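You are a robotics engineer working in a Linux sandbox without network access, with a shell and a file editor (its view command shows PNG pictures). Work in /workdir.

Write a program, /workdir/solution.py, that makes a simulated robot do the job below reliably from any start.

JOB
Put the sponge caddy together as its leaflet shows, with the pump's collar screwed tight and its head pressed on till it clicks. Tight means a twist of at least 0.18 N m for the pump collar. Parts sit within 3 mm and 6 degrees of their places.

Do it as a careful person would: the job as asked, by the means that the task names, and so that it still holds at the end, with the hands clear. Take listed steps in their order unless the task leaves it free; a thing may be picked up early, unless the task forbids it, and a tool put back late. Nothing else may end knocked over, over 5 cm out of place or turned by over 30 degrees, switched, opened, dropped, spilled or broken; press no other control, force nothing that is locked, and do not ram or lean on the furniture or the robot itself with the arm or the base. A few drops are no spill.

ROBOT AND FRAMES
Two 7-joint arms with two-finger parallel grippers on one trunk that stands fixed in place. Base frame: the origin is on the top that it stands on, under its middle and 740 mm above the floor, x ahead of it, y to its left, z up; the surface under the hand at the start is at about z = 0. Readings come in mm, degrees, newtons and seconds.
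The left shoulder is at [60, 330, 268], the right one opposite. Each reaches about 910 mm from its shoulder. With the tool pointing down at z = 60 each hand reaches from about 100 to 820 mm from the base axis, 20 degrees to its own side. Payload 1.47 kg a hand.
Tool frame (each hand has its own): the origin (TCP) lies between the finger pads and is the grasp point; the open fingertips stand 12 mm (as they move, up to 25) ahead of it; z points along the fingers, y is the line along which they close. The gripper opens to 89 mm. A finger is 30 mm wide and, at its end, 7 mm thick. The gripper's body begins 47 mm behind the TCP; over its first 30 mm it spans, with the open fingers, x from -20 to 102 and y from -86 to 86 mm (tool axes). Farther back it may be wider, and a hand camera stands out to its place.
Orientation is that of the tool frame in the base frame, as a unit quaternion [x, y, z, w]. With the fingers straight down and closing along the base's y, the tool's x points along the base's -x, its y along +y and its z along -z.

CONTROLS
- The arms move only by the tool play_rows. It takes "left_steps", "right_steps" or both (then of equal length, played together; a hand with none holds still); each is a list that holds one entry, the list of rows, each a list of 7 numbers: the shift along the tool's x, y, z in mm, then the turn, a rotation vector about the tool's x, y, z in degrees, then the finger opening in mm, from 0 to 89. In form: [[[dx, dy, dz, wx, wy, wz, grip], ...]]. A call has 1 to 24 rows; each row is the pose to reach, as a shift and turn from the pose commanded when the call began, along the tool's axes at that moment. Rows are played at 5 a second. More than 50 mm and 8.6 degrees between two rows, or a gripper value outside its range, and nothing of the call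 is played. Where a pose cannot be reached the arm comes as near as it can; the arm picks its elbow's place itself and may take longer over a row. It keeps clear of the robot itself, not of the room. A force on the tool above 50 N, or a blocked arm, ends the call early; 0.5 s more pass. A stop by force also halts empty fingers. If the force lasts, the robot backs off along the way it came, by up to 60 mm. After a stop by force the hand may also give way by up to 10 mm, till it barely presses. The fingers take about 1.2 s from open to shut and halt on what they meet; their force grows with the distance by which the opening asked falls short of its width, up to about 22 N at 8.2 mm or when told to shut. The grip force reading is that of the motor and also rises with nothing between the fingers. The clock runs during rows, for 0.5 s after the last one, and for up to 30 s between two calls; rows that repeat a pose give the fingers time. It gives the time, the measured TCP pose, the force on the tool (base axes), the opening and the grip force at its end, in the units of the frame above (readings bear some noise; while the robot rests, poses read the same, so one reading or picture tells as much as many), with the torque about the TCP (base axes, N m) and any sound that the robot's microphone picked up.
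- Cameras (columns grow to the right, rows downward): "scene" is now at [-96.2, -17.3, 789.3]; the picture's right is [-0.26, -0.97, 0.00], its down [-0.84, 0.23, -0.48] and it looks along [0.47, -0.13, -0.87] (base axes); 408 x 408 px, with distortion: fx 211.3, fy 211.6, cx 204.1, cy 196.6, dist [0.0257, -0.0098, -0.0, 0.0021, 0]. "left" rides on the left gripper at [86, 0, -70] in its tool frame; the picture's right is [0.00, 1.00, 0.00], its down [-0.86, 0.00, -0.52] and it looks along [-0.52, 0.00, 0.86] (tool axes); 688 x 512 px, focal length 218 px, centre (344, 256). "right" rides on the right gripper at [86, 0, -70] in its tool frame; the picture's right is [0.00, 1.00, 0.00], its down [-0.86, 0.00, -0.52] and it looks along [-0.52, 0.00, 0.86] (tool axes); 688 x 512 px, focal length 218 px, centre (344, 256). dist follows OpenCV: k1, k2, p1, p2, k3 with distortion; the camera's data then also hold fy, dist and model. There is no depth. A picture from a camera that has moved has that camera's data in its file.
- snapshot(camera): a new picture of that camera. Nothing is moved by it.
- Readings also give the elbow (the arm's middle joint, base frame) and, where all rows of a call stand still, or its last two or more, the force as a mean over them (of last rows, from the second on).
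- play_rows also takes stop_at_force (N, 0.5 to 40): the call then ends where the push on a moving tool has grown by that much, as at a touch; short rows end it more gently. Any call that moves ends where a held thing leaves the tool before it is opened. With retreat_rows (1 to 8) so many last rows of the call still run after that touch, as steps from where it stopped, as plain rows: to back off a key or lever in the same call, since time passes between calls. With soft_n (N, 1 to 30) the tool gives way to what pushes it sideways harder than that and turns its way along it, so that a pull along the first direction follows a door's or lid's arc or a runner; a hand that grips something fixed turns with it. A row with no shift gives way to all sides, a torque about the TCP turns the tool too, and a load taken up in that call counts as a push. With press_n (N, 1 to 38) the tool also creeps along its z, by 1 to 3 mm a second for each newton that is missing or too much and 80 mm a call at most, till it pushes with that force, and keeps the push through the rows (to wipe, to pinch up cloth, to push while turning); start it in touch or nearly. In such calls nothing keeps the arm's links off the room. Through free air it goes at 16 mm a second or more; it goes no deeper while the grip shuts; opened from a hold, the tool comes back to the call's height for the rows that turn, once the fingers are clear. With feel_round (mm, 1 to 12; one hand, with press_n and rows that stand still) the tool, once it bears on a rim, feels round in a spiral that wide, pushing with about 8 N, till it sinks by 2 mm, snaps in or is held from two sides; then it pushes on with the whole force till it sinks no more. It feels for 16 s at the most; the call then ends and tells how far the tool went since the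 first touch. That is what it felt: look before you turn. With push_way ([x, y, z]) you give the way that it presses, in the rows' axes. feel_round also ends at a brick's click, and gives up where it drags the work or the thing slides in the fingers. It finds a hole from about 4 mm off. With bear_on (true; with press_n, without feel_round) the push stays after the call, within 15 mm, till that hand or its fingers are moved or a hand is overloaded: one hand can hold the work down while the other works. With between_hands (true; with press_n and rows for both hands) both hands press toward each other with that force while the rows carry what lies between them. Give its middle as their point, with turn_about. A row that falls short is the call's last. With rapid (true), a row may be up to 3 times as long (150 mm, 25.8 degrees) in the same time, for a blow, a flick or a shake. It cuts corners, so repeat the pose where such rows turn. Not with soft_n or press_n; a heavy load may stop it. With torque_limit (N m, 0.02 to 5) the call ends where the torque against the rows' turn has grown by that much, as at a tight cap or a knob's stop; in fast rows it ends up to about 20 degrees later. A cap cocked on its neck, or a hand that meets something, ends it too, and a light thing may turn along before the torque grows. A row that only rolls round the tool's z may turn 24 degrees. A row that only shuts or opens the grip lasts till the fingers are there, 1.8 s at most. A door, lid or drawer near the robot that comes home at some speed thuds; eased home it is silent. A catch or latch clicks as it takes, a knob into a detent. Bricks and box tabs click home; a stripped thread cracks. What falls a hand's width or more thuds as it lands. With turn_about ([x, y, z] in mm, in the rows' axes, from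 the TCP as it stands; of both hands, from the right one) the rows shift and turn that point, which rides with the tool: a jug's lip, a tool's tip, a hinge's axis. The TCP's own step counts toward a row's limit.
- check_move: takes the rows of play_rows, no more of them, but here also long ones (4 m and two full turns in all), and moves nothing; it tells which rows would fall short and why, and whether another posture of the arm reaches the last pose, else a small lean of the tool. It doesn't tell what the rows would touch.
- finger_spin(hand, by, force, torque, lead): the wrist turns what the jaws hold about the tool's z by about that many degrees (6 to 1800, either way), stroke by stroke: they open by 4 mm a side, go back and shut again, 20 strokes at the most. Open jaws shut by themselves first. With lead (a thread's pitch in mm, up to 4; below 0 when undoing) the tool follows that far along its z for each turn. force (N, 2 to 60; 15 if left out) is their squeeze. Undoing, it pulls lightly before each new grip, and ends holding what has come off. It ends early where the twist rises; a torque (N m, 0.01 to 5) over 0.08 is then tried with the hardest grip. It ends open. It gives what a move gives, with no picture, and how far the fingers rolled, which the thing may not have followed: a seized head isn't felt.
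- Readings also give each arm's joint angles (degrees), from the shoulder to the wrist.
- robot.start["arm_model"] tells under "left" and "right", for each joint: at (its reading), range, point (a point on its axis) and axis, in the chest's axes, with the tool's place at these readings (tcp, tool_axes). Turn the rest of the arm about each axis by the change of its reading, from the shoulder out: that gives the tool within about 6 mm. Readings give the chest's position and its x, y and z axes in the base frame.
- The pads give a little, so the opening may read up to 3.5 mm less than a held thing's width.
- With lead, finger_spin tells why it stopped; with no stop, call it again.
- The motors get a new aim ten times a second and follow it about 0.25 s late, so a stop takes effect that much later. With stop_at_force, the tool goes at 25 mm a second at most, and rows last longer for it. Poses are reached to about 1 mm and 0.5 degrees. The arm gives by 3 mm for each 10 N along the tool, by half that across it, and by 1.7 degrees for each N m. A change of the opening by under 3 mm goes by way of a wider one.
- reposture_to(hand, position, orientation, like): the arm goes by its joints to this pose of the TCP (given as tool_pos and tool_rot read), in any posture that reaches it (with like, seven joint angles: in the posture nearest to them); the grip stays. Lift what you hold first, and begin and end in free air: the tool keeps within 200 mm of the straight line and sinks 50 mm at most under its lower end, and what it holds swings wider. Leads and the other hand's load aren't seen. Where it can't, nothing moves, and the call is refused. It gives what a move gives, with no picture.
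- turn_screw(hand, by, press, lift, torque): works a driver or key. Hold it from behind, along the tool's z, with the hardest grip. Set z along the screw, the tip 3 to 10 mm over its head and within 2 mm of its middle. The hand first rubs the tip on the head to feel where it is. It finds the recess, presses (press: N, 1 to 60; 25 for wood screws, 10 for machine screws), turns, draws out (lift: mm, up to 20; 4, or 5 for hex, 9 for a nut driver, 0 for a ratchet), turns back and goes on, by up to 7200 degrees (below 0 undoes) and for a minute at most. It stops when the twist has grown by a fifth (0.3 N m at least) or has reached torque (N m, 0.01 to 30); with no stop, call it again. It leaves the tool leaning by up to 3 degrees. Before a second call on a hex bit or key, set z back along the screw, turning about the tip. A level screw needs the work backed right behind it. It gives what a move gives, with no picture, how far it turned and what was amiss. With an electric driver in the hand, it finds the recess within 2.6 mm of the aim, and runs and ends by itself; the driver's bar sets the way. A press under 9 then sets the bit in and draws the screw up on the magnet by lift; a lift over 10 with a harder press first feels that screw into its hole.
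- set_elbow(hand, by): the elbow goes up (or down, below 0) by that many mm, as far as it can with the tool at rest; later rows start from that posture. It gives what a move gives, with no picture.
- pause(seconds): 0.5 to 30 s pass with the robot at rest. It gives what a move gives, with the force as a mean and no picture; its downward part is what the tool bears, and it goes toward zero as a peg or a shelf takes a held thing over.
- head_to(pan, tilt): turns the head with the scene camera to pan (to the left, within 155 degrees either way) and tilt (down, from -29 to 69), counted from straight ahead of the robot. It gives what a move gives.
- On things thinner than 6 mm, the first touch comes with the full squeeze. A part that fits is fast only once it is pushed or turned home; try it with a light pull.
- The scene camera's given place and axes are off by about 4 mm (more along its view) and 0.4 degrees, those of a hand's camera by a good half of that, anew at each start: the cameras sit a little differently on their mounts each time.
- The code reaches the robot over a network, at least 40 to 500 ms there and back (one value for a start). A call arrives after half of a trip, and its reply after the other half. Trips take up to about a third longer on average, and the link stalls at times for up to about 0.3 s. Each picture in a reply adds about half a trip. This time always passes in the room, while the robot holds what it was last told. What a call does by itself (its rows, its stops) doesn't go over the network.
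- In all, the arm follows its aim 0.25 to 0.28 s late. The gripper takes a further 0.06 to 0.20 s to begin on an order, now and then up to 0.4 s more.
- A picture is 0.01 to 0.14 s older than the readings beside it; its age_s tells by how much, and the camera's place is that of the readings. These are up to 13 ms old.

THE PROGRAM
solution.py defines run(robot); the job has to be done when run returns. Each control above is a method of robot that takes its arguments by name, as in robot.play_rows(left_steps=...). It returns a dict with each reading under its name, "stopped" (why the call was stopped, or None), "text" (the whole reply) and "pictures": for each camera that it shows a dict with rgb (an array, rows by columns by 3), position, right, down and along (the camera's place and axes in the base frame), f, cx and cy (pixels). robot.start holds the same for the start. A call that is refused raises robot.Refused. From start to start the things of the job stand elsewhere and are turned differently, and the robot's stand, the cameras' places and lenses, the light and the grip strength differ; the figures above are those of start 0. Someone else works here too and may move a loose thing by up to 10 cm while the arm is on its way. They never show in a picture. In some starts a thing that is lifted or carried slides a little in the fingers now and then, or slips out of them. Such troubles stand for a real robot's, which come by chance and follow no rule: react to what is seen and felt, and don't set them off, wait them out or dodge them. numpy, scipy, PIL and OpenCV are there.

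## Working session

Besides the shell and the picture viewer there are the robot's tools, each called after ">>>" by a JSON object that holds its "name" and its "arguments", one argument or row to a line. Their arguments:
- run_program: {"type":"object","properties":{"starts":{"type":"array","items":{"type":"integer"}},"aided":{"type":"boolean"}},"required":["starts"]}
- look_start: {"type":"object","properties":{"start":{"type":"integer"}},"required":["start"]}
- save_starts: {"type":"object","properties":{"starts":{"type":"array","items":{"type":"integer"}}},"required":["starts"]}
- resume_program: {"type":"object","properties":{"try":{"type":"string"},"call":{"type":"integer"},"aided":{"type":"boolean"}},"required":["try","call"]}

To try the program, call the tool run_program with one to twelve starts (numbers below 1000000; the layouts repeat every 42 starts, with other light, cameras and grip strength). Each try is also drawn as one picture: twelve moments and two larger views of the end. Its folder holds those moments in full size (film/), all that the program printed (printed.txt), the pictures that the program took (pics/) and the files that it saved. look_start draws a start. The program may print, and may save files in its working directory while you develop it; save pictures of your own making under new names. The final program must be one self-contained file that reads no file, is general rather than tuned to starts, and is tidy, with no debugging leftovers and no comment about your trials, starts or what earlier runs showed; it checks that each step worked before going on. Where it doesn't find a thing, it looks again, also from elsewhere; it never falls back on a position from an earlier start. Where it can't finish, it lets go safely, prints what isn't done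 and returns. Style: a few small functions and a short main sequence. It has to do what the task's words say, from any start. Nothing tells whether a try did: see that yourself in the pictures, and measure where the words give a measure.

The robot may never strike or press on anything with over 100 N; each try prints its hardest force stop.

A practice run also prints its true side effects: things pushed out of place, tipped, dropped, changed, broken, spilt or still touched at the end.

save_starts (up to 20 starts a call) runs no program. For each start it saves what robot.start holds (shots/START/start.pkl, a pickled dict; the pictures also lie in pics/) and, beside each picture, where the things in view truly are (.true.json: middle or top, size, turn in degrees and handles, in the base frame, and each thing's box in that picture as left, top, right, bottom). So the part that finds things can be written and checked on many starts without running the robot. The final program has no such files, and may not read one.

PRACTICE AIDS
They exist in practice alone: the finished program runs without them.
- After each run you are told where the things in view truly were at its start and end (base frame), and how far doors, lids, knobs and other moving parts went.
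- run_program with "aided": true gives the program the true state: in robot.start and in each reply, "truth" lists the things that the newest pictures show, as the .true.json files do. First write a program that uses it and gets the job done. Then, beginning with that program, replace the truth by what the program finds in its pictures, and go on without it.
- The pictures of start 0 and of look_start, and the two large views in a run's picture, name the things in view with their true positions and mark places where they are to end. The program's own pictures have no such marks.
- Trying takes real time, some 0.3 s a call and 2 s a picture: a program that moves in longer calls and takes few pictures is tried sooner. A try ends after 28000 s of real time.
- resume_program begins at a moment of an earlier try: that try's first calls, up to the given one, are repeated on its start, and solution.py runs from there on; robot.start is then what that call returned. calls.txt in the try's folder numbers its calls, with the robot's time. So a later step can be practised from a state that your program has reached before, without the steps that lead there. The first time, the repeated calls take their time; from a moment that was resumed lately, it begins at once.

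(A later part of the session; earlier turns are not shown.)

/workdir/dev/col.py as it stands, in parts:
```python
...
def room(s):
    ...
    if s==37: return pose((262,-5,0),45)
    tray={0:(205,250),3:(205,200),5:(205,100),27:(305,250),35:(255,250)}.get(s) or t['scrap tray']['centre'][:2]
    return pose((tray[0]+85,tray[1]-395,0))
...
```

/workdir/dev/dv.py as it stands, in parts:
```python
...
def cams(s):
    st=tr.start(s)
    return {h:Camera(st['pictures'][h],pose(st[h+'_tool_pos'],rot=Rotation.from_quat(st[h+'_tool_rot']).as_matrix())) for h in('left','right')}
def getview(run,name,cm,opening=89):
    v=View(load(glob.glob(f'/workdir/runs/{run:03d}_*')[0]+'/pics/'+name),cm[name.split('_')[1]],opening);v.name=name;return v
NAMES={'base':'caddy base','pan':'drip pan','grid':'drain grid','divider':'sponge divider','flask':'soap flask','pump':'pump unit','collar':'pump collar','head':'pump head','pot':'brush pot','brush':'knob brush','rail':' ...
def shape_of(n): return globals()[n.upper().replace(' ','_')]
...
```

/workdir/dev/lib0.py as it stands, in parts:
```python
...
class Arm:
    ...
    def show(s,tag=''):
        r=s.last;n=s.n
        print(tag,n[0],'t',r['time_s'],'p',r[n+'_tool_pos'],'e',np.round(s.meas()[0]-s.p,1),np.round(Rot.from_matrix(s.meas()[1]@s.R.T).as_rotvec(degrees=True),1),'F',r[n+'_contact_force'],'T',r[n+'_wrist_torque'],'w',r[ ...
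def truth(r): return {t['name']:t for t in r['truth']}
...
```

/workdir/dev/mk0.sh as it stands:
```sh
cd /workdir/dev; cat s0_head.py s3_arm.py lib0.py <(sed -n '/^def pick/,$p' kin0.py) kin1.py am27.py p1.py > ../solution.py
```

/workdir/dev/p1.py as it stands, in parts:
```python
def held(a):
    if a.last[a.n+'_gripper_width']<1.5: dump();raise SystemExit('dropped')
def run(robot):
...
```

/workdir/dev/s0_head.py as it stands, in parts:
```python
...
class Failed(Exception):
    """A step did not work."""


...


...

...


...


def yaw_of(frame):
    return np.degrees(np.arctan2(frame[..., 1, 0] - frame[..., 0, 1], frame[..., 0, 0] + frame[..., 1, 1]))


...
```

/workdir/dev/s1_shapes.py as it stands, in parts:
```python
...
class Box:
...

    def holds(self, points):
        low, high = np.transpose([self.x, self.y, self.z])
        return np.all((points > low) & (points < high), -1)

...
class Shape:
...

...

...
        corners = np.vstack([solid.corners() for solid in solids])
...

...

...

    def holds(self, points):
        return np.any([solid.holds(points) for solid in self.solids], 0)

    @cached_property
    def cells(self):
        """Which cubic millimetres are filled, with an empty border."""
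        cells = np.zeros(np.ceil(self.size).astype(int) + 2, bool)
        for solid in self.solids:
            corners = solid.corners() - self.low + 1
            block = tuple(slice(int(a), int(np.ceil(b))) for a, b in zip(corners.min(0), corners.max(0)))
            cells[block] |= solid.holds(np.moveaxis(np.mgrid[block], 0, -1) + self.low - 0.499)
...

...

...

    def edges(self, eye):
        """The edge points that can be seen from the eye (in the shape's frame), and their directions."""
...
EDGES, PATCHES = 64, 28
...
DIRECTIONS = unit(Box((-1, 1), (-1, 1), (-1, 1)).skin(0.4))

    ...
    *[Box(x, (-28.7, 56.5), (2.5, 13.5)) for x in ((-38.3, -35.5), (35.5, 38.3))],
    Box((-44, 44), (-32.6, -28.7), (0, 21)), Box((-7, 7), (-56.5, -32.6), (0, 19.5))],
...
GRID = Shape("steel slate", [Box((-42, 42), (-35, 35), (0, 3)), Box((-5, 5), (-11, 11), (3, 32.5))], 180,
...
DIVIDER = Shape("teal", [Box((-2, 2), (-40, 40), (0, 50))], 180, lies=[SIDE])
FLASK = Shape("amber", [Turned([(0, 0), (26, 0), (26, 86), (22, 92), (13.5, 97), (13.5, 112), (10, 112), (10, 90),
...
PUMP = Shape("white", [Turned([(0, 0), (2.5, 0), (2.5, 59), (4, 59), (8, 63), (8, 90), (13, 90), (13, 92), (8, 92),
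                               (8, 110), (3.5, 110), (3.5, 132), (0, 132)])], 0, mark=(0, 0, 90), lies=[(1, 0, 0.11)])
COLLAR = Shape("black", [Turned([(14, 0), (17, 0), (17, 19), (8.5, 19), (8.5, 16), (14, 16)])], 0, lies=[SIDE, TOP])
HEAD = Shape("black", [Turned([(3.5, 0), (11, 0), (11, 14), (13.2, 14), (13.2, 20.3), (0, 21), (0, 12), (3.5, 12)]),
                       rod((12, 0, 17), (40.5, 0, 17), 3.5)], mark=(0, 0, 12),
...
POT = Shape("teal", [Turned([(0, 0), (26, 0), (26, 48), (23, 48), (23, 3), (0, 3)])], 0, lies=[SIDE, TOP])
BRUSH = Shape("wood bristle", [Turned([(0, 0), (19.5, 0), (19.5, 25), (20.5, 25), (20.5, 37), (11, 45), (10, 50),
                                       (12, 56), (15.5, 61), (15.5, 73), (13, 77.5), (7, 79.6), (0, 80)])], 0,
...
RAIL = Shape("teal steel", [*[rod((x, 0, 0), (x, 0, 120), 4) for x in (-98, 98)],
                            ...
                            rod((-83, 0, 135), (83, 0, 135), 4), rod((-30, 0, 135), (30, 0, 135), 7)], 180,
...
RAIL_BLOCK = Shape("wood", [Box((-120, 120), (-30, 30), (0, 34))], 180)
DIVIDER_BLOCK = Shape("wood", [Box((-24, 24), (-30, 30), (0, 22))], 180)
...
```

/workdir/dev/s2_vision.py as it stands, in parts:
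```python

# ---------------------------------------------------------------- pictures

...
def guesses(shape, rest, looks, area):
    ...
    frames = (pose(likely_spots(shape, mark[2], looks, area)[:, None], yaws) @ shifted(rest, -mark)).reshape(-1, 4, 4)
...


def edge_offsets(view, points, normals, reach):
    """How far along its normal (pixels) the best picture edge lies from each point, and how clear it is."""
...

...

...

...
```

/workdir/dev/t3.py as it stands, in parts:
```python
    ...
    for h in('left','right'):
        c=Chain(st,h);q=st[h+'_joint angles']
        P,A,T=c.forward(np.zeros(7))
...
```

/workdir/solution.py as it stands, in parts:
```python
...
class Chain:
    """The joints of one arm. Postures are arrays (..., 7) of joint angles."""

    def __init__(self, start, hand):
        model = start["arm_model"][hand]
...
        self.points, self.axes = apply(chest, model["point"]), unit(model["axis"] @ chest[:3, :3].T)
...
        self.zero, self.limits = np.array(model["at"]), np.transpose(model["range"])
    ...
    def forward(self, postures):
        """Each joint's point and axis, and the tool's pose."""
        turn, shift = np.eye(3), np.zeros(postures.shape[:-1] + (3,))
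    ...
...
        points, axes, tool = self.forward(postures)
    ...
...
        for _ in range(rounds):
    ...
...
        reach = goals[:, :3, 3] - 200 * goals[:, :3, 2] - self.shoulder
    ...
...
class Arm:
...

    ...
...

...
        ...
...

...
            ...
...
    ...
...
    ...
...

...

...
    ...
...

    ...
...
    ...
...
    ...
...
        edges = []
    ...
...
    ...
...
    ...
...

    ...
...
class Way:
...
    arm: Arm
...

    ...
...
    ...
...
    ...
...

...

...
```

```bash
cd /workdir/dev; sed -i 's/3:(205,200),5/3:(205,250),5/' dv.py
python - <<'E'
s=open('s1_shapes.py').read()
a=s.index('    @cached_property\n    def rests');b=s.index('    def edges(self')
s=s[:a]+'''    @cached_property
    def rests(self):
        """The poses in which the thing can be on a table, upright first."""
        points = np.vstack([self.creases[0], self.skin])
        return [pose((0, 0, -min(points @ up)), rot=aligning(UP, up)) for up in unit(np.array([UP, *self.lies]))]

'''+s[b:]
s=s.replace('''    Its first paint is the one seen at the point mark."""

    def __init__(self, paints, solids, period=360, mark=None):
        self.paints, self.solids, self.period = tuple(paints.split()), solids, period''','''    Its first paint is the one at the point mark. When it has fallen over, one of the directions lies is up."""

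    def __init__(self, paints, solids, period=360, mark=None, lies=()):
        self.paints, self.solids, self.period, self.lies = tuple(paints.split()), solids, period, lies''')
s=s.replace("DIRECTIONS = unit(","SIDE, TOP = (1, 0, 0), (0, 0, -1)\nDIRECTIONS = unit(")
s=s.replace("(0, 19.5))], mark=(0, 12, 8))","(0, 19.5))],\n    mark=(0, 12, 8), lies=[(0, -0.09, -1)])")
s=s.replace("180, (0, 0, 3))","180,\n             mark=(0, 0, 3), lies=[(0, -0.78, -0.63), (0.62, 0, -0.78)])")
s=s.replace("(0, 50))], 180)","(0, 50))], 180, lies=[SIDE])")
s=s.replace("(0, 90)])], 0)","(0, 90)])], 0, lies=[SIDE])")
s=s.replace("0, (0, 0, 90))","0, mark=(0, 0, 90), lies=[(1, 0, 0.11)])")
s=s.replace("(14, 16)])], 0)","(14, 16)])], 0, lies=[SIDE, TOP])")
s=s.replace("mark=(0, 0, 12))","mark=(0, 0, 12),\n             lies=[(-0.25, 0.96, 0.16), (-0.25, -0.96, 0.16), TOP])")
s=s.replace("(23, 3), (0, 3)])], 0)","(23, 3), (0, 3)])], 0, lies=[SIDE, TOP])")
s=s.replace("(0, 80)])], 0)","(0, 80)])], 0,\n              lies=[(1, 0, -0.07)])")
s=s.replace("180, (0, 0, 135))","180,\n             mark=(0, 0, 135), lies=[(0, 1, 0.02)])")
s=s.replace('''    def holds(self, points):
        return np.any(''','''    def twin(self, frame, like):
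        """Of the poses that look the same as this one, the one nearest to like."""
        turn = yaw_of(inv(frame) @ like)
        return frame @ pose(yaw=turn - wrap(turn, self.period) if self.period else turn)

    def twins(self, frame):
        """Poses that look the same as this one; of a round thing on its side, one has a level y axis."""
        first = np.degrees(np.arctan2(frame[2, 1], frame[2, 0])) if not self.period and frame[2, 2] < 0.99 else 0
        return frame @ pose(yaw=first + np.arange(0, 360, self.period or 15))

    def holds(self, points):
        return np.any(''')
open('s1_shapes.py','w').write(s)
s=open('s0_head.py').read().replace("from scipy.spatial import ConvexHull\n","")
s=s.replace('''    """A step did not work."""
''','''    """A step did not work."""


class Dropped(Failed):
    """The thing in the hand has slipped out."""
''')
s=s.replace('''def yaw_of(''','''def apart(first, second):
    """The distance and the angle between two poses."""
    return norm(first[:3, 3] - second[:3, 3]), norm(rotvec(first[:3, :3].T @ second[:3, :3]))


def downward(yaw, tilt=0.0):
    """The tool pointing down with its camera toward yaw, then its fingers tilted toward the camera's side."""
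    return spin(UP, yaw) @ np.diag([1.0, -1, -1]) @ spin((0, 1, 0), tilt)


def yaw_of(''')
open('s0_head.py','w').write(s)
s=open('s2_vision.py').read()
a=s.index("    for views, keep in");b=s.index("def edge_offsets")
s=s[:a]+'''    frames = frames[np.argsort(-rate(shape, frames, looks, 2.5)[0])[:600]]
    return frames[np.sort(np.unique(np.round(frames[:, :2] / (0.4, 0.4, 0.4, 15)), axis=0, return_index=True)[1])[:24]]


'''+s[b:]
s+='''

def stereo_points(first, second):
    """The points in space that two views side by side agree on."""
    across = unit(second.eye - first.eye)
    down = unit(np.cross(first.frame[:3, 2], across))
    frame = pose(first.eye, rot=np.column_stack([across, down, np.cross(across, down)]))
    lens, shifts = np.array([[first.focal, 0, first.centre[0]], [0, first.focal, first.centre[1]], [0, 0, 1]]), 160
    padded = lens + [[0, 0, shifts], [0, 0, 0], [0, 0, 0]]

    def levelled(view, image):
        return cv2.warpPerspective(image, padded @ frame[:3, :3].T @ view.frame[:3, :3] @ inv(lens),
                                   (view.size[0] + shifts, view.size[1]))

    left, right = (levelled(view, (255 * np.sqrt(view.smooth / 255)).astype(np.uint8)) for view in (first, second))
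    free = [cv2.erode(levelled(view, (view.own_cover > 999).astype(np.uint8)), np.ones((9, 9))) for view in (first, second)]
    shift = cv2.StereoSGBM_create(0, shifts, 5, 300, 2400, 1, 31, 15, 60, 1).compute(left, right) / 16
    clear = np.abs(cv2.Sobel(left.mean(-1), cv2.CV_64F, 1, 0)) > 30
    rows, columns = np.nonzero((shift > 12) & clear & (free[0] > 0))
    partners = np.round(columns - shift[rows, columns]).astype(int)
    depth = first.focal * norm(second.eye - first.eye) / shift[rows, columns]
    points = apply(frame, np.column_stack([columns, rows, np.ones(len(rows))]) @ inv(padded).T * depth[:, None])
    return points[free[1][rows, partners] > 0]
'''
open('s2_vision.py','w').write(s)
E
cat > s3_arm.py <<'E'


# ---------------------------------------------------------------- arms

# Balls that cover the links: a joint, then twice a joint's axis and how far to go along it.
LINKS = np.array([(1, 1, 85, 2, 0), (1, 1, 85, 2, 80), (1, 1, 70, 2, 150), (1, 1, 0, 2, 220), (3, 3, 25, 4, 0),
                  (3, 3, -22, 4, 0), (3, 3, -68, 4, 0), (3, 3, -68, 4, 60), (5, 3, -68, 4, -230), (5, 3, 0, 4, -230),
                  (5, 3, 0, 4, -170), (5, 5, -20, 4, -115), (5, 5, -35, 4, -60), (5, 5, -40, 4, 0), (5, 5, 20, 4, 0),
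                  (6, 5, 0, 6, -100), (6, 5, 0, 6, -50), (6, 5, 0, 6, 0)])
UPPER_ARM = 4
# Where the search for a posture starts: the elbow's swing and the first two wrist angles.
STANCES = np.array([(0, 0, 60), (35, 0, 60), (-35, 0, 60), (70, 0, 60), (-70, 0, 60), (0, 110, 90), (0, -110, 90),
                    (25, 150, -20), (-25, -150, -20)])


class Chain:
    """The joints of one arm. Postures are arrays (..., 7) of joint angles."""

    def __init__(self, start, hand):
        model = start["arm_model"][hand]
        chest = pose(start["chest position"], rot=tidy(np.transpose(start["chest axes"])))
        self.points, self.axes = apply(chest, model["point"]), unit(model["axis"] @ chest[:3, :3].T)
        self.tool = chest @ pose(model["tcp"], rot=tidy(np.transpose(model["tool_axes"])))
        self.zero, self.limits = np.array(model["at"]), np.transpose(model["range"])
        self.shoulder, self.sense = self.points[1], np.sign(self.axes[0, 2])

    def forward(self, postures):
        """Each joint's point and axis, and the tool's pose."""
        turn, shift = np.eye(3), np.zeros(postures.shape[:-1] + (3,))
        points, axes = [], []
        for point, axis, angle in zip(self.points, self.axes, np.moveaxis(postures - self.zero, -1, 0)):
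            points.append(turn @ point + shift)
            turn = turn @ spin(axis, angle)
            axes.append(turn @ axis)
            shift = points[-1] - turn @ point
        return np.stack(points, -2), np.stack(axes, -2), pose(shift, rot=turn) @ self.tool

    def balls(self, postures):
        """The middles of the balls that cover the links, and the tool's pose."""
        points, axes, tool = self.forward(postures)
        joint, first, first_by, second, second_by = LINKS.T
        return points[..., joint, :] + self.sense * (axes[..., first, :] * first_by[:, None]
                                                     + axes[..., second, :] * second_by[:, None]), tool

    def approach(self, postures, goals, rounds=8, free=np.ones(7)):
        """The postures moved to the goals with the least motion of the free joints, and which got there."""
        for _ in range(rounds):
            points, axes, tool = self.forward(postures)
            turn = goals[:, :3, :3] @ np.swapaxes(tool[:, :3, :3], 1, 2)
            error = np.hstack([(goals - tool)[:, :3, 3] / 500, np.radians(rotvec(turn))])
            slopes = np.concatenate([np.cross(axes, tool[:, None, :3, 3] - points) / 500, axes], 2) * free[:, None]
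            damped = np.swapaxes(slopes, 1, 2) @ slopes + 1e-4 * np.eye(6)
            step = np.degrees(slopes @ np.linalg.solve(damped, error[..., None]))[..., 0]
            postures = postures + step * np.minimum(1, 20 / np.abs(step).max(1, keepdims=True).clip(1e-9))
        return postures, norm(error) < 0.002

    def solve(self, goals, stances):
        """A posture for each goal in its stance, and which got there."""
        reach = goals[:, :3, 3] - 200 * goals[:, :3, 2] - self.shoulder
        postures = np.tile([0.0, 0, 0, 120, 0, 0, 0], (len(goals), 1))
        postures[:, [2, 4, 5]] = stances
        postures[:, 0] = self.sense * np.degrees(np.arctan2(reach[:, 1], reach[:, 0])) - stances[:, 0]
        postures[:, 6] = self.sense * yaw_of(inv(self.forward(postures)[2]) @ goals)
        postures, there = self.approach(postures, goals, 16, np.arange(7) != 2)
        return wrap(postures), there

    def strain(self, postures):
        """How awkward the postures are; without end at or past a joint's limit or with the arm stretched out."""
        slack = np.minimum(postures - self.limits[0], self.limits[1] - postures)
        slack[..., 3] = np.minimum(slack[..., 3] + 3, postures[..., 3] - 25)
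        strain = np.abs(postures) @ (0, 0, 1 / 50, 0, 1 / 80, 0, 1 / 600) + 8 / slack.min(-1).clip(1)
        return np.where(slack.min(-1) > 7, strain, np.inf)


class Arm:
    """One arm, its newest readings and what it holds."""

    def __init__(self, robot, name):
        self.robot, self.name, self.chain = robot, name, Chain(robot.start, name)
        self.load, self.opening, self.parked = None, 89.0, False
        self.note(robot.start)
        self.camera = Camera(robot.start["pictures"][name], self.tool)

    def note(self, reply):
        def reading(key):
            return np.array(reply[f"{self.name}_{key}"])

        self.tool = pose(reading("tool_pos"), rot=Rotation.from_quat(reading("tool_rot")).as_matrix())
        self.posture, self.width = reading("joint angles"), float(reading("gripper_width"))
        self.force, self.torque = reading("contact_force"), reading("wrist_torque")
        self.stopped, self.heard = reply["stopped"], str(reply.get("heard", ""))

    def call(self, control, **arguments):
        before, width = self.tool, self.width
        self.parked = False
        try:
            self.note(getattr(self.robot, control)(**arguments))
        except self.robot.Refused as refusal:
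            raise Failed(f"the {self.name} arm refused a move: {refusal}") from None
        if self.load:
            self.load.carry(self.tool @ inv(before))
            if self.width < width / 2 or "left the tool" in str(self.stopped):
                raise Dropped(f"the {self.load.name} slipped out of the fingers")

    def play(self, path, **options):
        """Plays the tool poses as rows; tells whether they ran to their end."""
        for first in range(0, len(path), 24):
            local = inv(self.tool) @ path[first:first + 24]
            rows = np.column_stack([local[:, :3, 3], rotvec(local[:, :3, :3]), np.full(len(local), self.opening)])
            self.call("play_rows", **{f"{self.name}_steps": [rows.round(3).tolist()]}, **options)
            if self.stopped:
                return False
        return True

    def glide(self, *goals, step=30.0, hold=2, **options):
        """Moves along straight lines through the goals; tells whether nothing stopped it."""
        path = [self.tool]
        for goal in goals:
            last, (distance, angle) = path[-1], apart(path[-1], goal)
            shares = np.linspace(0, 1, int(max(distance / step, angle / 8)) + 2)[1:, None]
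            turns = rotation(shares * rotvec(last[:3, :3].T @ goal[:3, :3]))
            path += list(pose(last[:3, 3] + shares * (goal - last)[:3, 3], rot=last[:3, :3] @ turns))
        return self.play(np.array(path[1:] + path[-1:] * hold), **options)

    def move(self, *goals, **options):
        """A glide that has to get there."""
        if not self.glide(*goals, **options) or apart(self.tool, goals[-1])[0] > 6:
            raise Failed(f"the {self.name} hand did not get where it should: {self.stopped or 'out of reach'}")

    def swing(self, posture):
        """Goes to a posture with all joints turning evenly."""
        goal = self.chain.forward(posture)[2]
        self.call("reposture_to", hand=self.name, position=goal[:3, 3].tolist(), like=posture.tolist(),
                  orientation=Rotation.from_matrix(goal[:3, :3]).as_quat().tolist())
        if self.stopped:
            raise Failed(f"the {self.name} arm was stopped: {self.stopped}")

    def grip(self, opening):
        self.opening = float(min(opening, 89))
        self.play(self.tool[None])

    def picture(self):
        return View(self.robot.snapshot(camera=self.name)["pictures"][self.name], self.camera, self.width)
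E
cat > s4_scene.py <<'E'


# ---------------------------------------------------------------- what is where

FLAT = np.array([1, 1, 0.01, 0.01, 0.01, 1])  # how a thing that stands upright can move
SEEN = 0.3  # the rating from which a thing counts as seen
CELL, CORNER, CELLS = 2.0, np.array([-450.0, -1000.0]), (700, 900)
UNKNOWN_HEIGHT, WALL_GAPS = 280, (225, 45)  # the walls stand this far behind the mat and to its right
ROOM, COLUMNS = 1, {"left": 2, "right": 4}  # the marks of what is not a thing


@dataclass(eq=False)
class Thing:
    name: str
    shape: Shape
    grips: list = ()
    pose: np.ndarray = None
    fitted: bool = False
    number: int = 0
    contents: tuple = ()

    @property
    def bit(self):
        return 1 << self.number

    @property
    def middle(self):
        return apply(self.pose, self.shape.middle)[0]

    @property
    def upright(self):
        return self.pose[2, 2] > 0.995

    def family(self):
        """The thing and all that stands in it."""
        return [self] + [member for thing in self.contents for member in thing.family()]

    def carry(self, move):
        for member in self.family():
            member.pose = move @ member.pose


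def bits(things):
    return sum({thing.bit for thing in things})


def cells_of(points):
    index = ((points[..., :2] - CORNER) / CELL).astype(np.int32)
    return index[..., 0].clip(0, CELLS[0] - 1) * CELLS[1] + index[..., 1].clip(0, CELLS[1] - 1)


def widened(image, reach):
    """Each cell takes the highest value within about reach mm."""
    steps = round(reach / CELL)
    square = cv2.dilate(image, np.ones((3, 3)), iterations=(steps + 1) // 2)
    return cv2.dilate(square, cv2.getStructuringElement(cv2.MORPH_CROSS, (3, 3)), iterations=steps // 2)


def coded(heights, number):
    """Heights with the number of what they belong to in their last five bits."""
    return (32 * np.ceil(np.maximum(heights, 0) * 2) + number).astype(np.float32)


FLOOR = lattice(*[low + CELL * (np.arange(count) + 0.5) for low, count in zip(CORNER, CELLS)], [0])


class Scene:
    """The places of the things and the errors of the cameras, with one joint measure of doubt."""

    def __init__(self, arms, things, mat):
        self.arms, self.things, self.mat = arms, things, mat
        for number, thing in enumerate(things, 3):
            thing.number = number
        self.members = [arm.camera for arm in arms] + things
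        self.doubt = np.diag(np.square([2.5, 2.5, 2.5, 0.3, 0.3, 0.3] * len(self.members)))
        self.clutter = np.full(len(FLOOR), UNKNOWN_HEIGHT)

    def known(self, but=()):
        return [thing for thing in self.things if thing.pose is not None and thing not in but]

    def slots(self, member):
        return 6 * self.members.index(member) + np.arange(6)

    def loosen(self, thing, spread, axes=np.eye(3), keep=False):
        """Takes the thing's place as uncertain by spread, along and about the axes; with keep, by that much more."""
        slots, turn = self.slots(thing), np.kron(np.eye(2), axes)
        if not keep:
            self.doubt[slots], self.doubt[:, slots] = 0, 0
        self.doubt[np.ix_(slots, slots)] += turn @ np.diag(np.square(spread)) @ turn.T

    def looks(self, thing, views):
        return [(view, view.cover(self.known([thing]))) for view in views]

    def search(self, thing, views, rests):
        """The best pose of the thing anywhere on the table, and its rating."""
        looks, area = self.looks(thing, views), (np.arange(-80, 780, 5), self.mat[1, 3] + np.arange(-450, 560, 5))
        found = [improve(thing.shape, guesses(thing.shape, rest, looks, area), looks, 3 * FLAT) for rest in rests]
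        return max(found, key=lambda entry: entry[1])

    def measure(self, views, things):
        """Fits the things' edges to the views, and the cameras' errors with them."""
        edges = []
        for thing in things:
            for view, cover in self.looks(thing, views):
                points, ways = thing.shape.edges(apply(inv(thing.pose), view.eye)[0])
                seen = view.shows(apply(thing.pose, points), cover)
                if seen.sum() > 10:
                    edges.append((thing, view, points[seen], ways[seen]))
        before, moved = inv(self.doubt), np.zeros(len(self.doubt))
        for reach in (2.5, 2, 1.5, 1.5):
            certainty, pull = before.copy(), -before @ moved
            for thing, view, points, ways in edges:
                slopes, offsets, weights = edge_misfit(thing, view, points, ways, reach)
                slots = np.append(self.slots(thing), self.slots(view.camera))
                certainty[np.ix_(slots, slots)] += slopes.T @ (slopes * weights[:, None])
                pull[slots] += slopes.T @ (weights * offsets)
            steps = np.linalg.solve(certainty, pull)
            moved += steps
            for arm in self.arms:
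                arm.camera.error += steps[self.slots(arm.camera)]
            for thing in self.known():
                thing.pose = nudged(thing.pose, steps[self.slots(thing)], pose(thing.middle))
        self.doubt = inv(certainty)

    def map_clutter(self, pairs):
        """Notes the height of all else on the table; where the views show neither it nor the table, it stays unknown."""
        explained = widened(self.tops(self.known(), np.zeros(CELLS, np.float32)), 14).ravel() // 64
        found, bare = [], np.zeros(len(FLOOR), bool)
        for view, partner in pairs:
            points = stereo_points(view, partner)
            above = explained[cells_of(points)]
            points = points[(points[:, 2] > np.where(above > 0, above + 30, 15)) & ~self.of_robot(points)]
            cubes, counts = np.unique(np.floor(points / 14) @ (1e8, 1e4, 1), return_inverse=True, return_counts=True)[1:]
            found.append(points[counts[cubes] >= 6])
            cover, local = view.own_cover.copy(), apply(inv(view.frame), found[-1])
            cover.flat[view.spots(local)] = local[:, 2] + 50
            bare |= view.shows(FLOOR, cv2.erode(cover, np.ones((15, 15))))
        heights, points = np.zeros(CELLS, np.float32), np.vstack(found)
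        np.maximum.at(heights.reshape(-1), cells_of(points), points[:, 2].astype(np.float32) + 4)
        unseen = np.where(widened(heights, 20) > 0, widened(heights, 20), UNKNOWN_HEIGHT).ravel()
        self.clutter = np.maximum(widened(heights, 4).ravel(), np.where(bare, 0, unseen))

    def of_robot(self, points):
        """Whether points may lie on the robot's own mast or arms."""
        posts = [(0, 0)] + [arm.chain.shoulder[:2] for arm in self.arms]
        return np.any([norm(points[:, :2] - post) < 80 for post in posts], 0) | (points[:, 2] > UNKNOWN_HEIGHT)

    def room(self):
        """The coded heights of the walls, the clutter and the robot's posts."""
        back, left = apply(inv(self.mat), FLOOR)[:, :2].T
        walls = (back > MAT[0] / 2 + WALL_GAPS[0]) | (left < -MAT[1] / 2 - WALL_GAPS[1])
        tops = coded(np.where(walls | (norm(FLOOR) < 48), 2000, self.clutter), 0)
        for number, arm in enumerate(self.arms, 1):
            tops[norm((FLOOR - arm.chain.shoulder)[:, :2]) < 62] = coded(320, number)
        return tops.reshape(CELLS)

    @staticmethod
    def tops(things, ground):
        for thing in things:
            points = apply(thing.pose, thing.shape.skin)
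            np.maximum.at(ground.reshape(-1), cells_of(points), coded(points[:, 2] + 0.5, thing.number))
        return ground


def edge_misfit(thing, view, points, ways, reach):
    """How the edge points move with the thing and with the camera, how far off they are, and their weights."""
    points, ahead = apply(thing.pose, points), apply(thing.pose, points + ways)
    normals = unit((view.project(ahead) - view.project(points))[:, ::-1] * (1, -1))
    offsets, clearness = edge_offsets(view, points, normals, reach)
    weights = np.square(clearness / (1 + np.square(offsets / (0.3 * reach))))
    slopes = np.hstack([pixel_slopes(view, points, normals, pose(thing.middle)),
                        -pixel_slopes(view, points, normals, view.frame)])
    return slopes, offsets, 8 * weights / np.sqrt(1 + weights.sum() / 10)
E
cat > s5_plan.py <<'E'


# ---------------------------------------------------------------- planning

BACK_OFF = 70  # how far the open hand stands back from a grip to look at it


@cache
def hand_points(opening):
    """Points on the fingers and points on the rest of the hand."""
    fingers, rest = hand_boxes(opening)
    return np.vstack([box.skin(5) for box in fingers]), np.vstack([box.skin(18) for box in rest + [CAMERA_BOX]])


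class Terrain:
    """A height map of all that a move can meet. Its checks give the marks of what is in the way, as bits."""

    def __init__(self, scene):
        self.scene = scene
        held = [member for arm in scene.arms if arm.load for member in arm.load.family()]
        tops = scene.tops(scene.known(held), scene.room())
        self.maps = {margin: widened(tops, margin).astype(np.int32) for margin in (2, 10, 56)}

    def meets(self, points, margin, below):
        tops = self.maps[margin].take(cells_of(points))
        return np.bitwise_or.reduce((points[..., 2] - below < tops // 32 / 2) << tops % 32, -1)

    def meets_hand(self, tools, opening, near=True):
        fingers, rest = hand_points(round(opening))
        close = self.meets(apply(tools, fingers), *((2, 1) if near else (10, 8)))
        return close | self.meets(apply(tools, rest), 10, 5)

    def meets_arm(self, arm, postures, others):
        """What the links meet; the other arm, as the balls others, counts as part of the room."""
        balls = arm.chain.balls(postures)[0]
        gaps = norm(balls[..., None, :] - others).min((-1, -2))
        return (self.meets(balls[..., :UPPER_ARM, :], 56, 52) & ~COLUMNS[arm.name]
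                | self.meets(balls[..., UPPER_ARM:, :], 56, 52) | ROOM * (gaps < 110))


@dataclass
class Way:
    """How one arm gets to a row of tool poses, the first of which is where it does its work."""
    arm: Arm
    tools: np.ndarray
    postures: np.ndarray
    cost: float
    blockers: int
    choice: int


class Planner:
    """Finds postures and routes, for the table as it is now and the other arm in its parking place."""

    def __init__(self, scene, idle):
        self.scene, self.terrain, self.idle = scene, Terrain(scene), idle

    def ways(self, arm, lines, blockers, bearable=0, others=None):
        """The best way along each of the lines of tool poses that has one, best first."""
        wrists = norm(lines[:, 0, :3, 3] - 250 * lines[:, 0, :3, 2] - arm.chain.shoulder)
        choices = np.flatnonzero((blockers & ~bearable == 0) & (wrists < 730))
        found = []
        for stances in (STANCES[:1], STANCES[1:]):
            if len(choices) and min([way.cost for way in found], default=9) > 1:
                found += self.solved(arm, lines, np.repeat(choices, len(stances)), np.tile(stances, (len(choices), 1)),
                                     blockers, self.idle[arm] if others is None else others)
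                found = [way for way in found if not way.blockers & ~bearable]
        return sorted(found, key=lambda way: way.cost)

    def solved(self, arm, lines, choices, stances, blockers, others):
        first, there = arm.chain.solve(lines[choices, 0], stances)
        sound = there & np.isfinite(arm.chain.strain(first))
        choices, count = choices[sound], lines.shape[1]
        if not sound.any():
            return []
        postures, there = arm.chain.approach(np.repeat(first[sound], count, 0), lines[choices].reshape(-1, 4, 4))
        postures = postures.reshape(-1, count, 7)
        costs = np.where(there.reshape(-1, count), arm.chain.strain(postures), np.inf).max(1)
        met = np.bitwise_or.reduce(self.terrain.meets_arm(arm, postures, others), 1) | blockers[choices]
        return [Way(arm, lines[choice], row, cost + 5 * int(marks).bit_count(), int(marks), choice)
                for choice, row, cost, marks in zip(choices, postures, costs, met) if cost < np.inf]

    def free_ways(self, arm, lines, opening):
        """Ways for an empty hand that keeps well clear of everything."""
        return self.ways(arm, lines, np.bitwise_or.reduce(self.terrain.meets_hand(lines, opening, near=False), 1))

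    def clear(self, arm, start, end, opening, cargo, bearable):
        """Whether the arm can swing between two postures, with the points cargo riding on the tool."""
        postures = np.linspace(start, end, int(np.abs(end - start).max() / 1.2) + 2)
        tools = arm.chain.forward(postures)[2]
        met = self.terrain.meets_arm(arm, postures, self.idle[arm]) | self.terrain.meets_hand(tools, opening, near=False)
        if len(cargo):
            met |= self.terrain.meets(apply(tools, cargo), 10, 10)
        return not np.any(met & ~bearable)

    def raised(self, arm, posture):
        """The posture, then those that it becomes as the tool rises, with the tool's height in each."""
        found, tool = [], arm.chain.forward(posture)[2]
        for rise in np.arange(0, max(460 - tool[2, 3], 1), 15):
            (posture,), (there,) = arm.chain.approach(posture[None], shifted(tool, rise * UP)[None], 3)
            if rise and (not there or np.isinf(arm.chain.strain(posture))
                         or self.terrain.meets_arm(arm, posture, self.idle[arm]) & ROOM):
                break
            found.append((tool[2, 3] + rise, posture))
        return found

    def route(self, arm, start, goal, opening, cargo=(), bearable=0):
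        """The postures to swing through, from straight above the start to straight above the goal, kept low."""
        ups, downs = self.raised(arm, start), self.raised(arm, goal)
        for height in np.arange(min(ups[0][0], downs[0][0]), 480, 15):
            ends = [next((posture for z, posture in side if z >= height - 7), side[-1][1]) for side in (ups, downs)]
            if self.clear(arm, *ends, opening, cargo, bearable):
                return ends
        for first, last in ((ups[-1][1], downs[-1][1]), (ups[len(ups) // 2][1], downs[len(downs) // 2][1])):
            for swing, lean, bend in lattice((0, -40, 40), (0, -25), (60, 100)):
                via = (first + last) / 2
                via[:6] = via[0] + via[2] - swing, lean, swing, bend, 0, 180 - bend - lean
                if all(self.clear(arm, end, via, opening, cargo, bearable) for end in (first, last)):
                    return [first, via, last]
        return None
E
cat > s6_job.py <<'E'


# ---------------------------------------------------------------- moving and looking

def make_things():
    return {thing.name: thing for thing in [
        Thing("base", BASE), Thing("rail block", RAIL_BLOCK), Thing("pump stand", PUMP_STAND), Thing("flask", FLASK),
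        Thing("divider block", DIVIDER_BLOCK), Thing("divider", DIVIDER), Thing("rail", RAIL), Thing("pump", PUMP),
        Thing("pot", POT), Thing("pan", PAN), Thing("grid", GRID), Thing("brush", BRUSH), Thing("head", HEAD),
        Thing("collar", COLLAR)]}


def whole_arm(arm, posture):
    """Balls that cover the arm and its hand."""
    balls, tool = arm.chain.balls(posture)
    return np.vstack([balls, apply(tool, [(0, 45, -70), (0, -45, -70), (70, 0, -75), (0, 0, -10)])])


class Cell:
    """The robot at its table."""

    def __init__(self, robot):
        self.arms = self.left, self.right = [Arm(robot, name) for name in ("left", "right")]
        self.first_views = [View(robot.start["pictures"][arm.name], arm.camera, arm.width) for arm in self.arms]
        self.things = make_things()
        self.scene = Scene(self.arms, list(self.things.values()), find_mat(self.first_views))
        self.parking = {arm: self.parking_posture(arm) for arm in self.arms}

    def other(self, arm):
        return self.right if arm is self.left else self.left

    def parking_posture(self, arm):
        """A posture high up and as far to the arm's own side as the walls allow."""
        yaws = -arm.chain.sense * np.arange(50, -31, -10)
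        tools = pose(arm.chain.shoulder + spin(UP, yaws) @ (290, 0, 270), rot=downward(yaws))
        ways = Planner(self.scene, {arm: np.full((1, 3), 9e3)}).free_ways(arm, tools[:, None], 89)
        if not ways:
            raise Failed(f"there is no room to park the {arm.name} arm")
        return min(ways, key=lambda way: way.choice + 5 * way.cost).postures[0]

    def planner(self):
        return Planner(self.scene, {self.other(arm): whole_arm(arm, self.parking[arm]) for arm in self.arms})

    def park(self, arm):
        if not arm.parked:
            self.travel(arm, self.parking[arm], alone=False)
            arm.parked = True

    def travel(self, arm, goal, alone=True):
        """Takes the arm up, across and down to a posture, after parking the other one."""
        other = self.other(arm)
        if alone:
            self.park(other)
        planner = Planner(self.scene, {arm: whole_arm(other, other.posture)})
        cargo = [apply(inv(arm.tool) @ thing.pose, thing.shape.hull) for thing in arm.load.family()] if arm.load else []
        route = planner.route(arm, arm.posture, goal, arm.width, np.vstack(cargo) if cargo else ())
        if route is None:
            raise Failed(f"there is no free route for the {arm.name} arm")
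        rise = (arm.chain.forward(route[0])[2] - arm.chain.forward(arm.posture)[2])[2, 3]
        if rise > 1:
            arm.move(shifted(arm.tool, rise * UP), hold=0)
        for posture in route[1:]:
            arm.swing(posture)
        arm.move(arm.chain.forward(goal)[2])

    def visit(self, lines):
        """Takes an empty hand to the start of one of the lines of tool poses, the earlier the better."""
        planner = self.planner()
        ways = [way for arm in self.arms for way in planner.free_ways(arm, lines, arm.width)]
        for way in sorted(ways, key=lambda way: way.cost + 0.1 * way.choice + 0.7 * way.arm.parked)[:4]:
            try:
                self.travel(way.arm, way.postures[0])
                return way
            except Failed as trouble:
                print(trouble)
        raise Failed("no hand gets to where it should look")

    def stereo_pair(self, x, y, yaw):
        """Two views side by side from above a place on the mat."""
        shifts = sorted(lattice(span(60, 30), span(60, 30), [0]), key=norm)
        tools = self.scene.mat @ pose(np.add(shifts, (x, y, 305)), rot=downward(yaw))
        way = self.visit(tools[:, None] @ pose([(0, -40, 0), (0, 40, 0)]))
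        first = way.arm.picture()
        way.arm.move(way.tools[1])
        return first, way.arm.picture()


STATIONS = [(-20, 250, 90), (-20, 130, -90), (-20, -60, 90), (-20, -170, -90)]
E
cat > p2.py <<'E'


import pickle
def run(robot):
    cell = Cell(robot)
    print("mat", cell.scene.mat[:2, 3].round(), {a.name: cell.parking[a].round().tolist() for a in cell.arms})
    pairs = []
    for station in STATIONS:
        try:
            pairs.append(cell.stereo_pair(*station))
            print(station, [a.name for a in cell.arms if not a.parked], pairs[-1][0].eye.round())
        except Failed as e:
            print(station, "FAILED", e)
E
cat > mk.sh <<'E'
cd /workdir/dev; cat s[0-9]_*.py $@ > ../solution.py
E
bash mk.sh p2.py
cat > fake.py <<'E'
"""kinematic stand-in for the robot, for planner tests"""
from dv import *
class Fake:
    class Refused(Exception): pass
    def __init__(s,n,verbose=False):
        s.start=tr.start(n);s.ch={h:Chain(s.start,h) for h in('left','right')};s.q={h:np.array(s.start[h+'_joint angles']) for h in s.ch};s.w={h:89. for h in s.ch};s.n=0;s.v=verbose
    def reply(s):
        r={'stopped':None};s.n+=1
        for h in s.ch:
            T=s.ch[h].forward(s.q[h])[2]
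            r.update({h+'_tool_pos':T[:3,3],h+'_tool_rot':Rotation.from_matrix(T[:3,:3]).as_quat(),h+'_joint angles':s.q[h],h+'_gripper_width':s.w[h],h+'_contact_force':np.zeros(3),h+'_wrist_torque':np.zeros(3)})
        return r
    def reposture_to(s,hand,position,orientation,like):
        if s.v: print('  swing',hand,np.round(position),np.round(like))
        s.q[hand]=np.array(like);return s.reply()
    def play_rows(s,**kw):
        h='left' if 'left_steps' in kw else 'right';c=s.ch[h];T=c.forward(s.q[h])[2]
        for r in kw[h+'_steps'][0]:
            s.q[h]=c.approach(s.q[h][None],(T@pose(r[:3],rot=rotation(r[3:6])))[None],4)[0][0];s.w[h]=r[6]
            if (s.q[h]<c.limits[0]).any() or (s.q[h]>c.limits[1]).any(): print('  !!LIMIT',h,s.q[h].round())
        return s.reply()
    def snapshot(s,camera): 
        p=dict(s.start['pictures'][camera]);F=s.ch[camera].forward(s.q[camera])[2]@cams(0)[camera].mount
        p.update(position=F[:3,3],right=F[:3,0],down=F[:3,1],along=F[:3,2]);return {'pictures':{camera:p}}
E
cat > t7.py <<'E'
from fake import *
exec(open('p2.py').read())
for s in (0,29,37,27):
    t=time.time();f=Fake(s,s==0);run(f);print(s,f.n,time.time()-t)
E
python t7.py
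```

```text
mat [ 290. -144.] {'left': [-50.0, -21.0, 0.0, 84.0, -0.0, 117.0, -0.0], 'right': [-10.0, -21.0, -0.0, 84.0, -0.0, 117.0, -0.0]}
  swing left [246. 552. 538.] [-50. -21.   0.  84.  -0. 117.  -0.]
  swing right [230. 106. 305.] [ 69.  -2.   0. 107.  -0.  75. -21.]
(-20, 250, 90) ['right'] [230. 192. 375.]
  swing right [310. -14. 305.] [ 52. -15.   0. 120.  -0.  75. 142.]
(-20, 130, -90) ['right'] [ 311. -100.  375.]
  swing right [ 346. -380.  538.] [-10. -21.  -0.  84.  -0. 117.  -0.]
  swing left [ 230. -204.  305.] [ 72.  17.  -0.  83.  -0.  80. 162.]
(-20, -60, 90) ['left'] [ 231. -119.  375.]
  swing left [246. 552. 538.] [-50. -21.   0.  84.  -0. 117.  -0.]
  swing right [ 310. -314.  305.] [  4. -46.  -0. 142.  -0.  84.  94.]
(-20, -170, -90) ['right'] [ 311. -400.  375.]
0 19 3.308015823364258
mat [ 398. -496.] {'left': [-50.0, -21.0, -0.0, 84.0, 0.0, 117.0, 0.0], 'right': [-50.0, -21.0, 0.0, 84.0, -0.0, 117.0, 0.0]}
(-20, 250, 90) ['right'] [ 335. -161.  375.]
(-20, 130, -90) ['right'] [ 418. -451.  375.]
(-20, -60, 90) ['right'] [ 337. -471.  375.]
(-20, -170, -90) ['right'] [ 420. -751.  375.]
29 14 3.0990991592407227
mat [268.   2.] {'left': [0.0, -21.0, 0.0, 84.0, -0.0, 117.0, -0.0], 'right': [20.0, -21.0, 0.0, 84.0, -0.0, 117.0, 0.0]}
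(-20, 250, 90) ['right'] [ 52. 219. 375.]
(-20, 130, -90) ['right'] [272.  27. 375.]
(-20, -60, 90) ['right'] [207. -22. 375.]
(-20, -170, -90) ['right'] [ 462. -165.  375.]
37 15 3.2822446823120117
mat [ 390. -144.] {'left': [-50.0, -21.0, -0.0, 84.0, 0.0, 117.0, 0.0], 'right': [-10.0, -21.0, 0.0, 84.0, 0.0, 117.0, -0.0]}
there is no free route for the right arm
there is no free route for the right arm
there is no free route for the right arm
there is no free route for the right arm
(-20, 250, 90) FAILED no hand gets to where it should look
there is no free route for the right arm
there is no free route for the right arm
there is no free route for the right arm
there is no free route for the right arm
(-20, 130, -90) FAILED no hand gets to where it should look
there is no free route for the right arm
there is no free route for the right arm
there is no free route for the right arm
there is no free route for the right arm
(-20, -60, 90) FAILED no hand gets to where it should look
there is no free route for the right arm
there is no free route for the right arm
there is no free route for the right arm
there is no free route for the right arm
(-20, -170, -90) FAILED no hand gets to where it should look
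27 2 7.527775526046753
```

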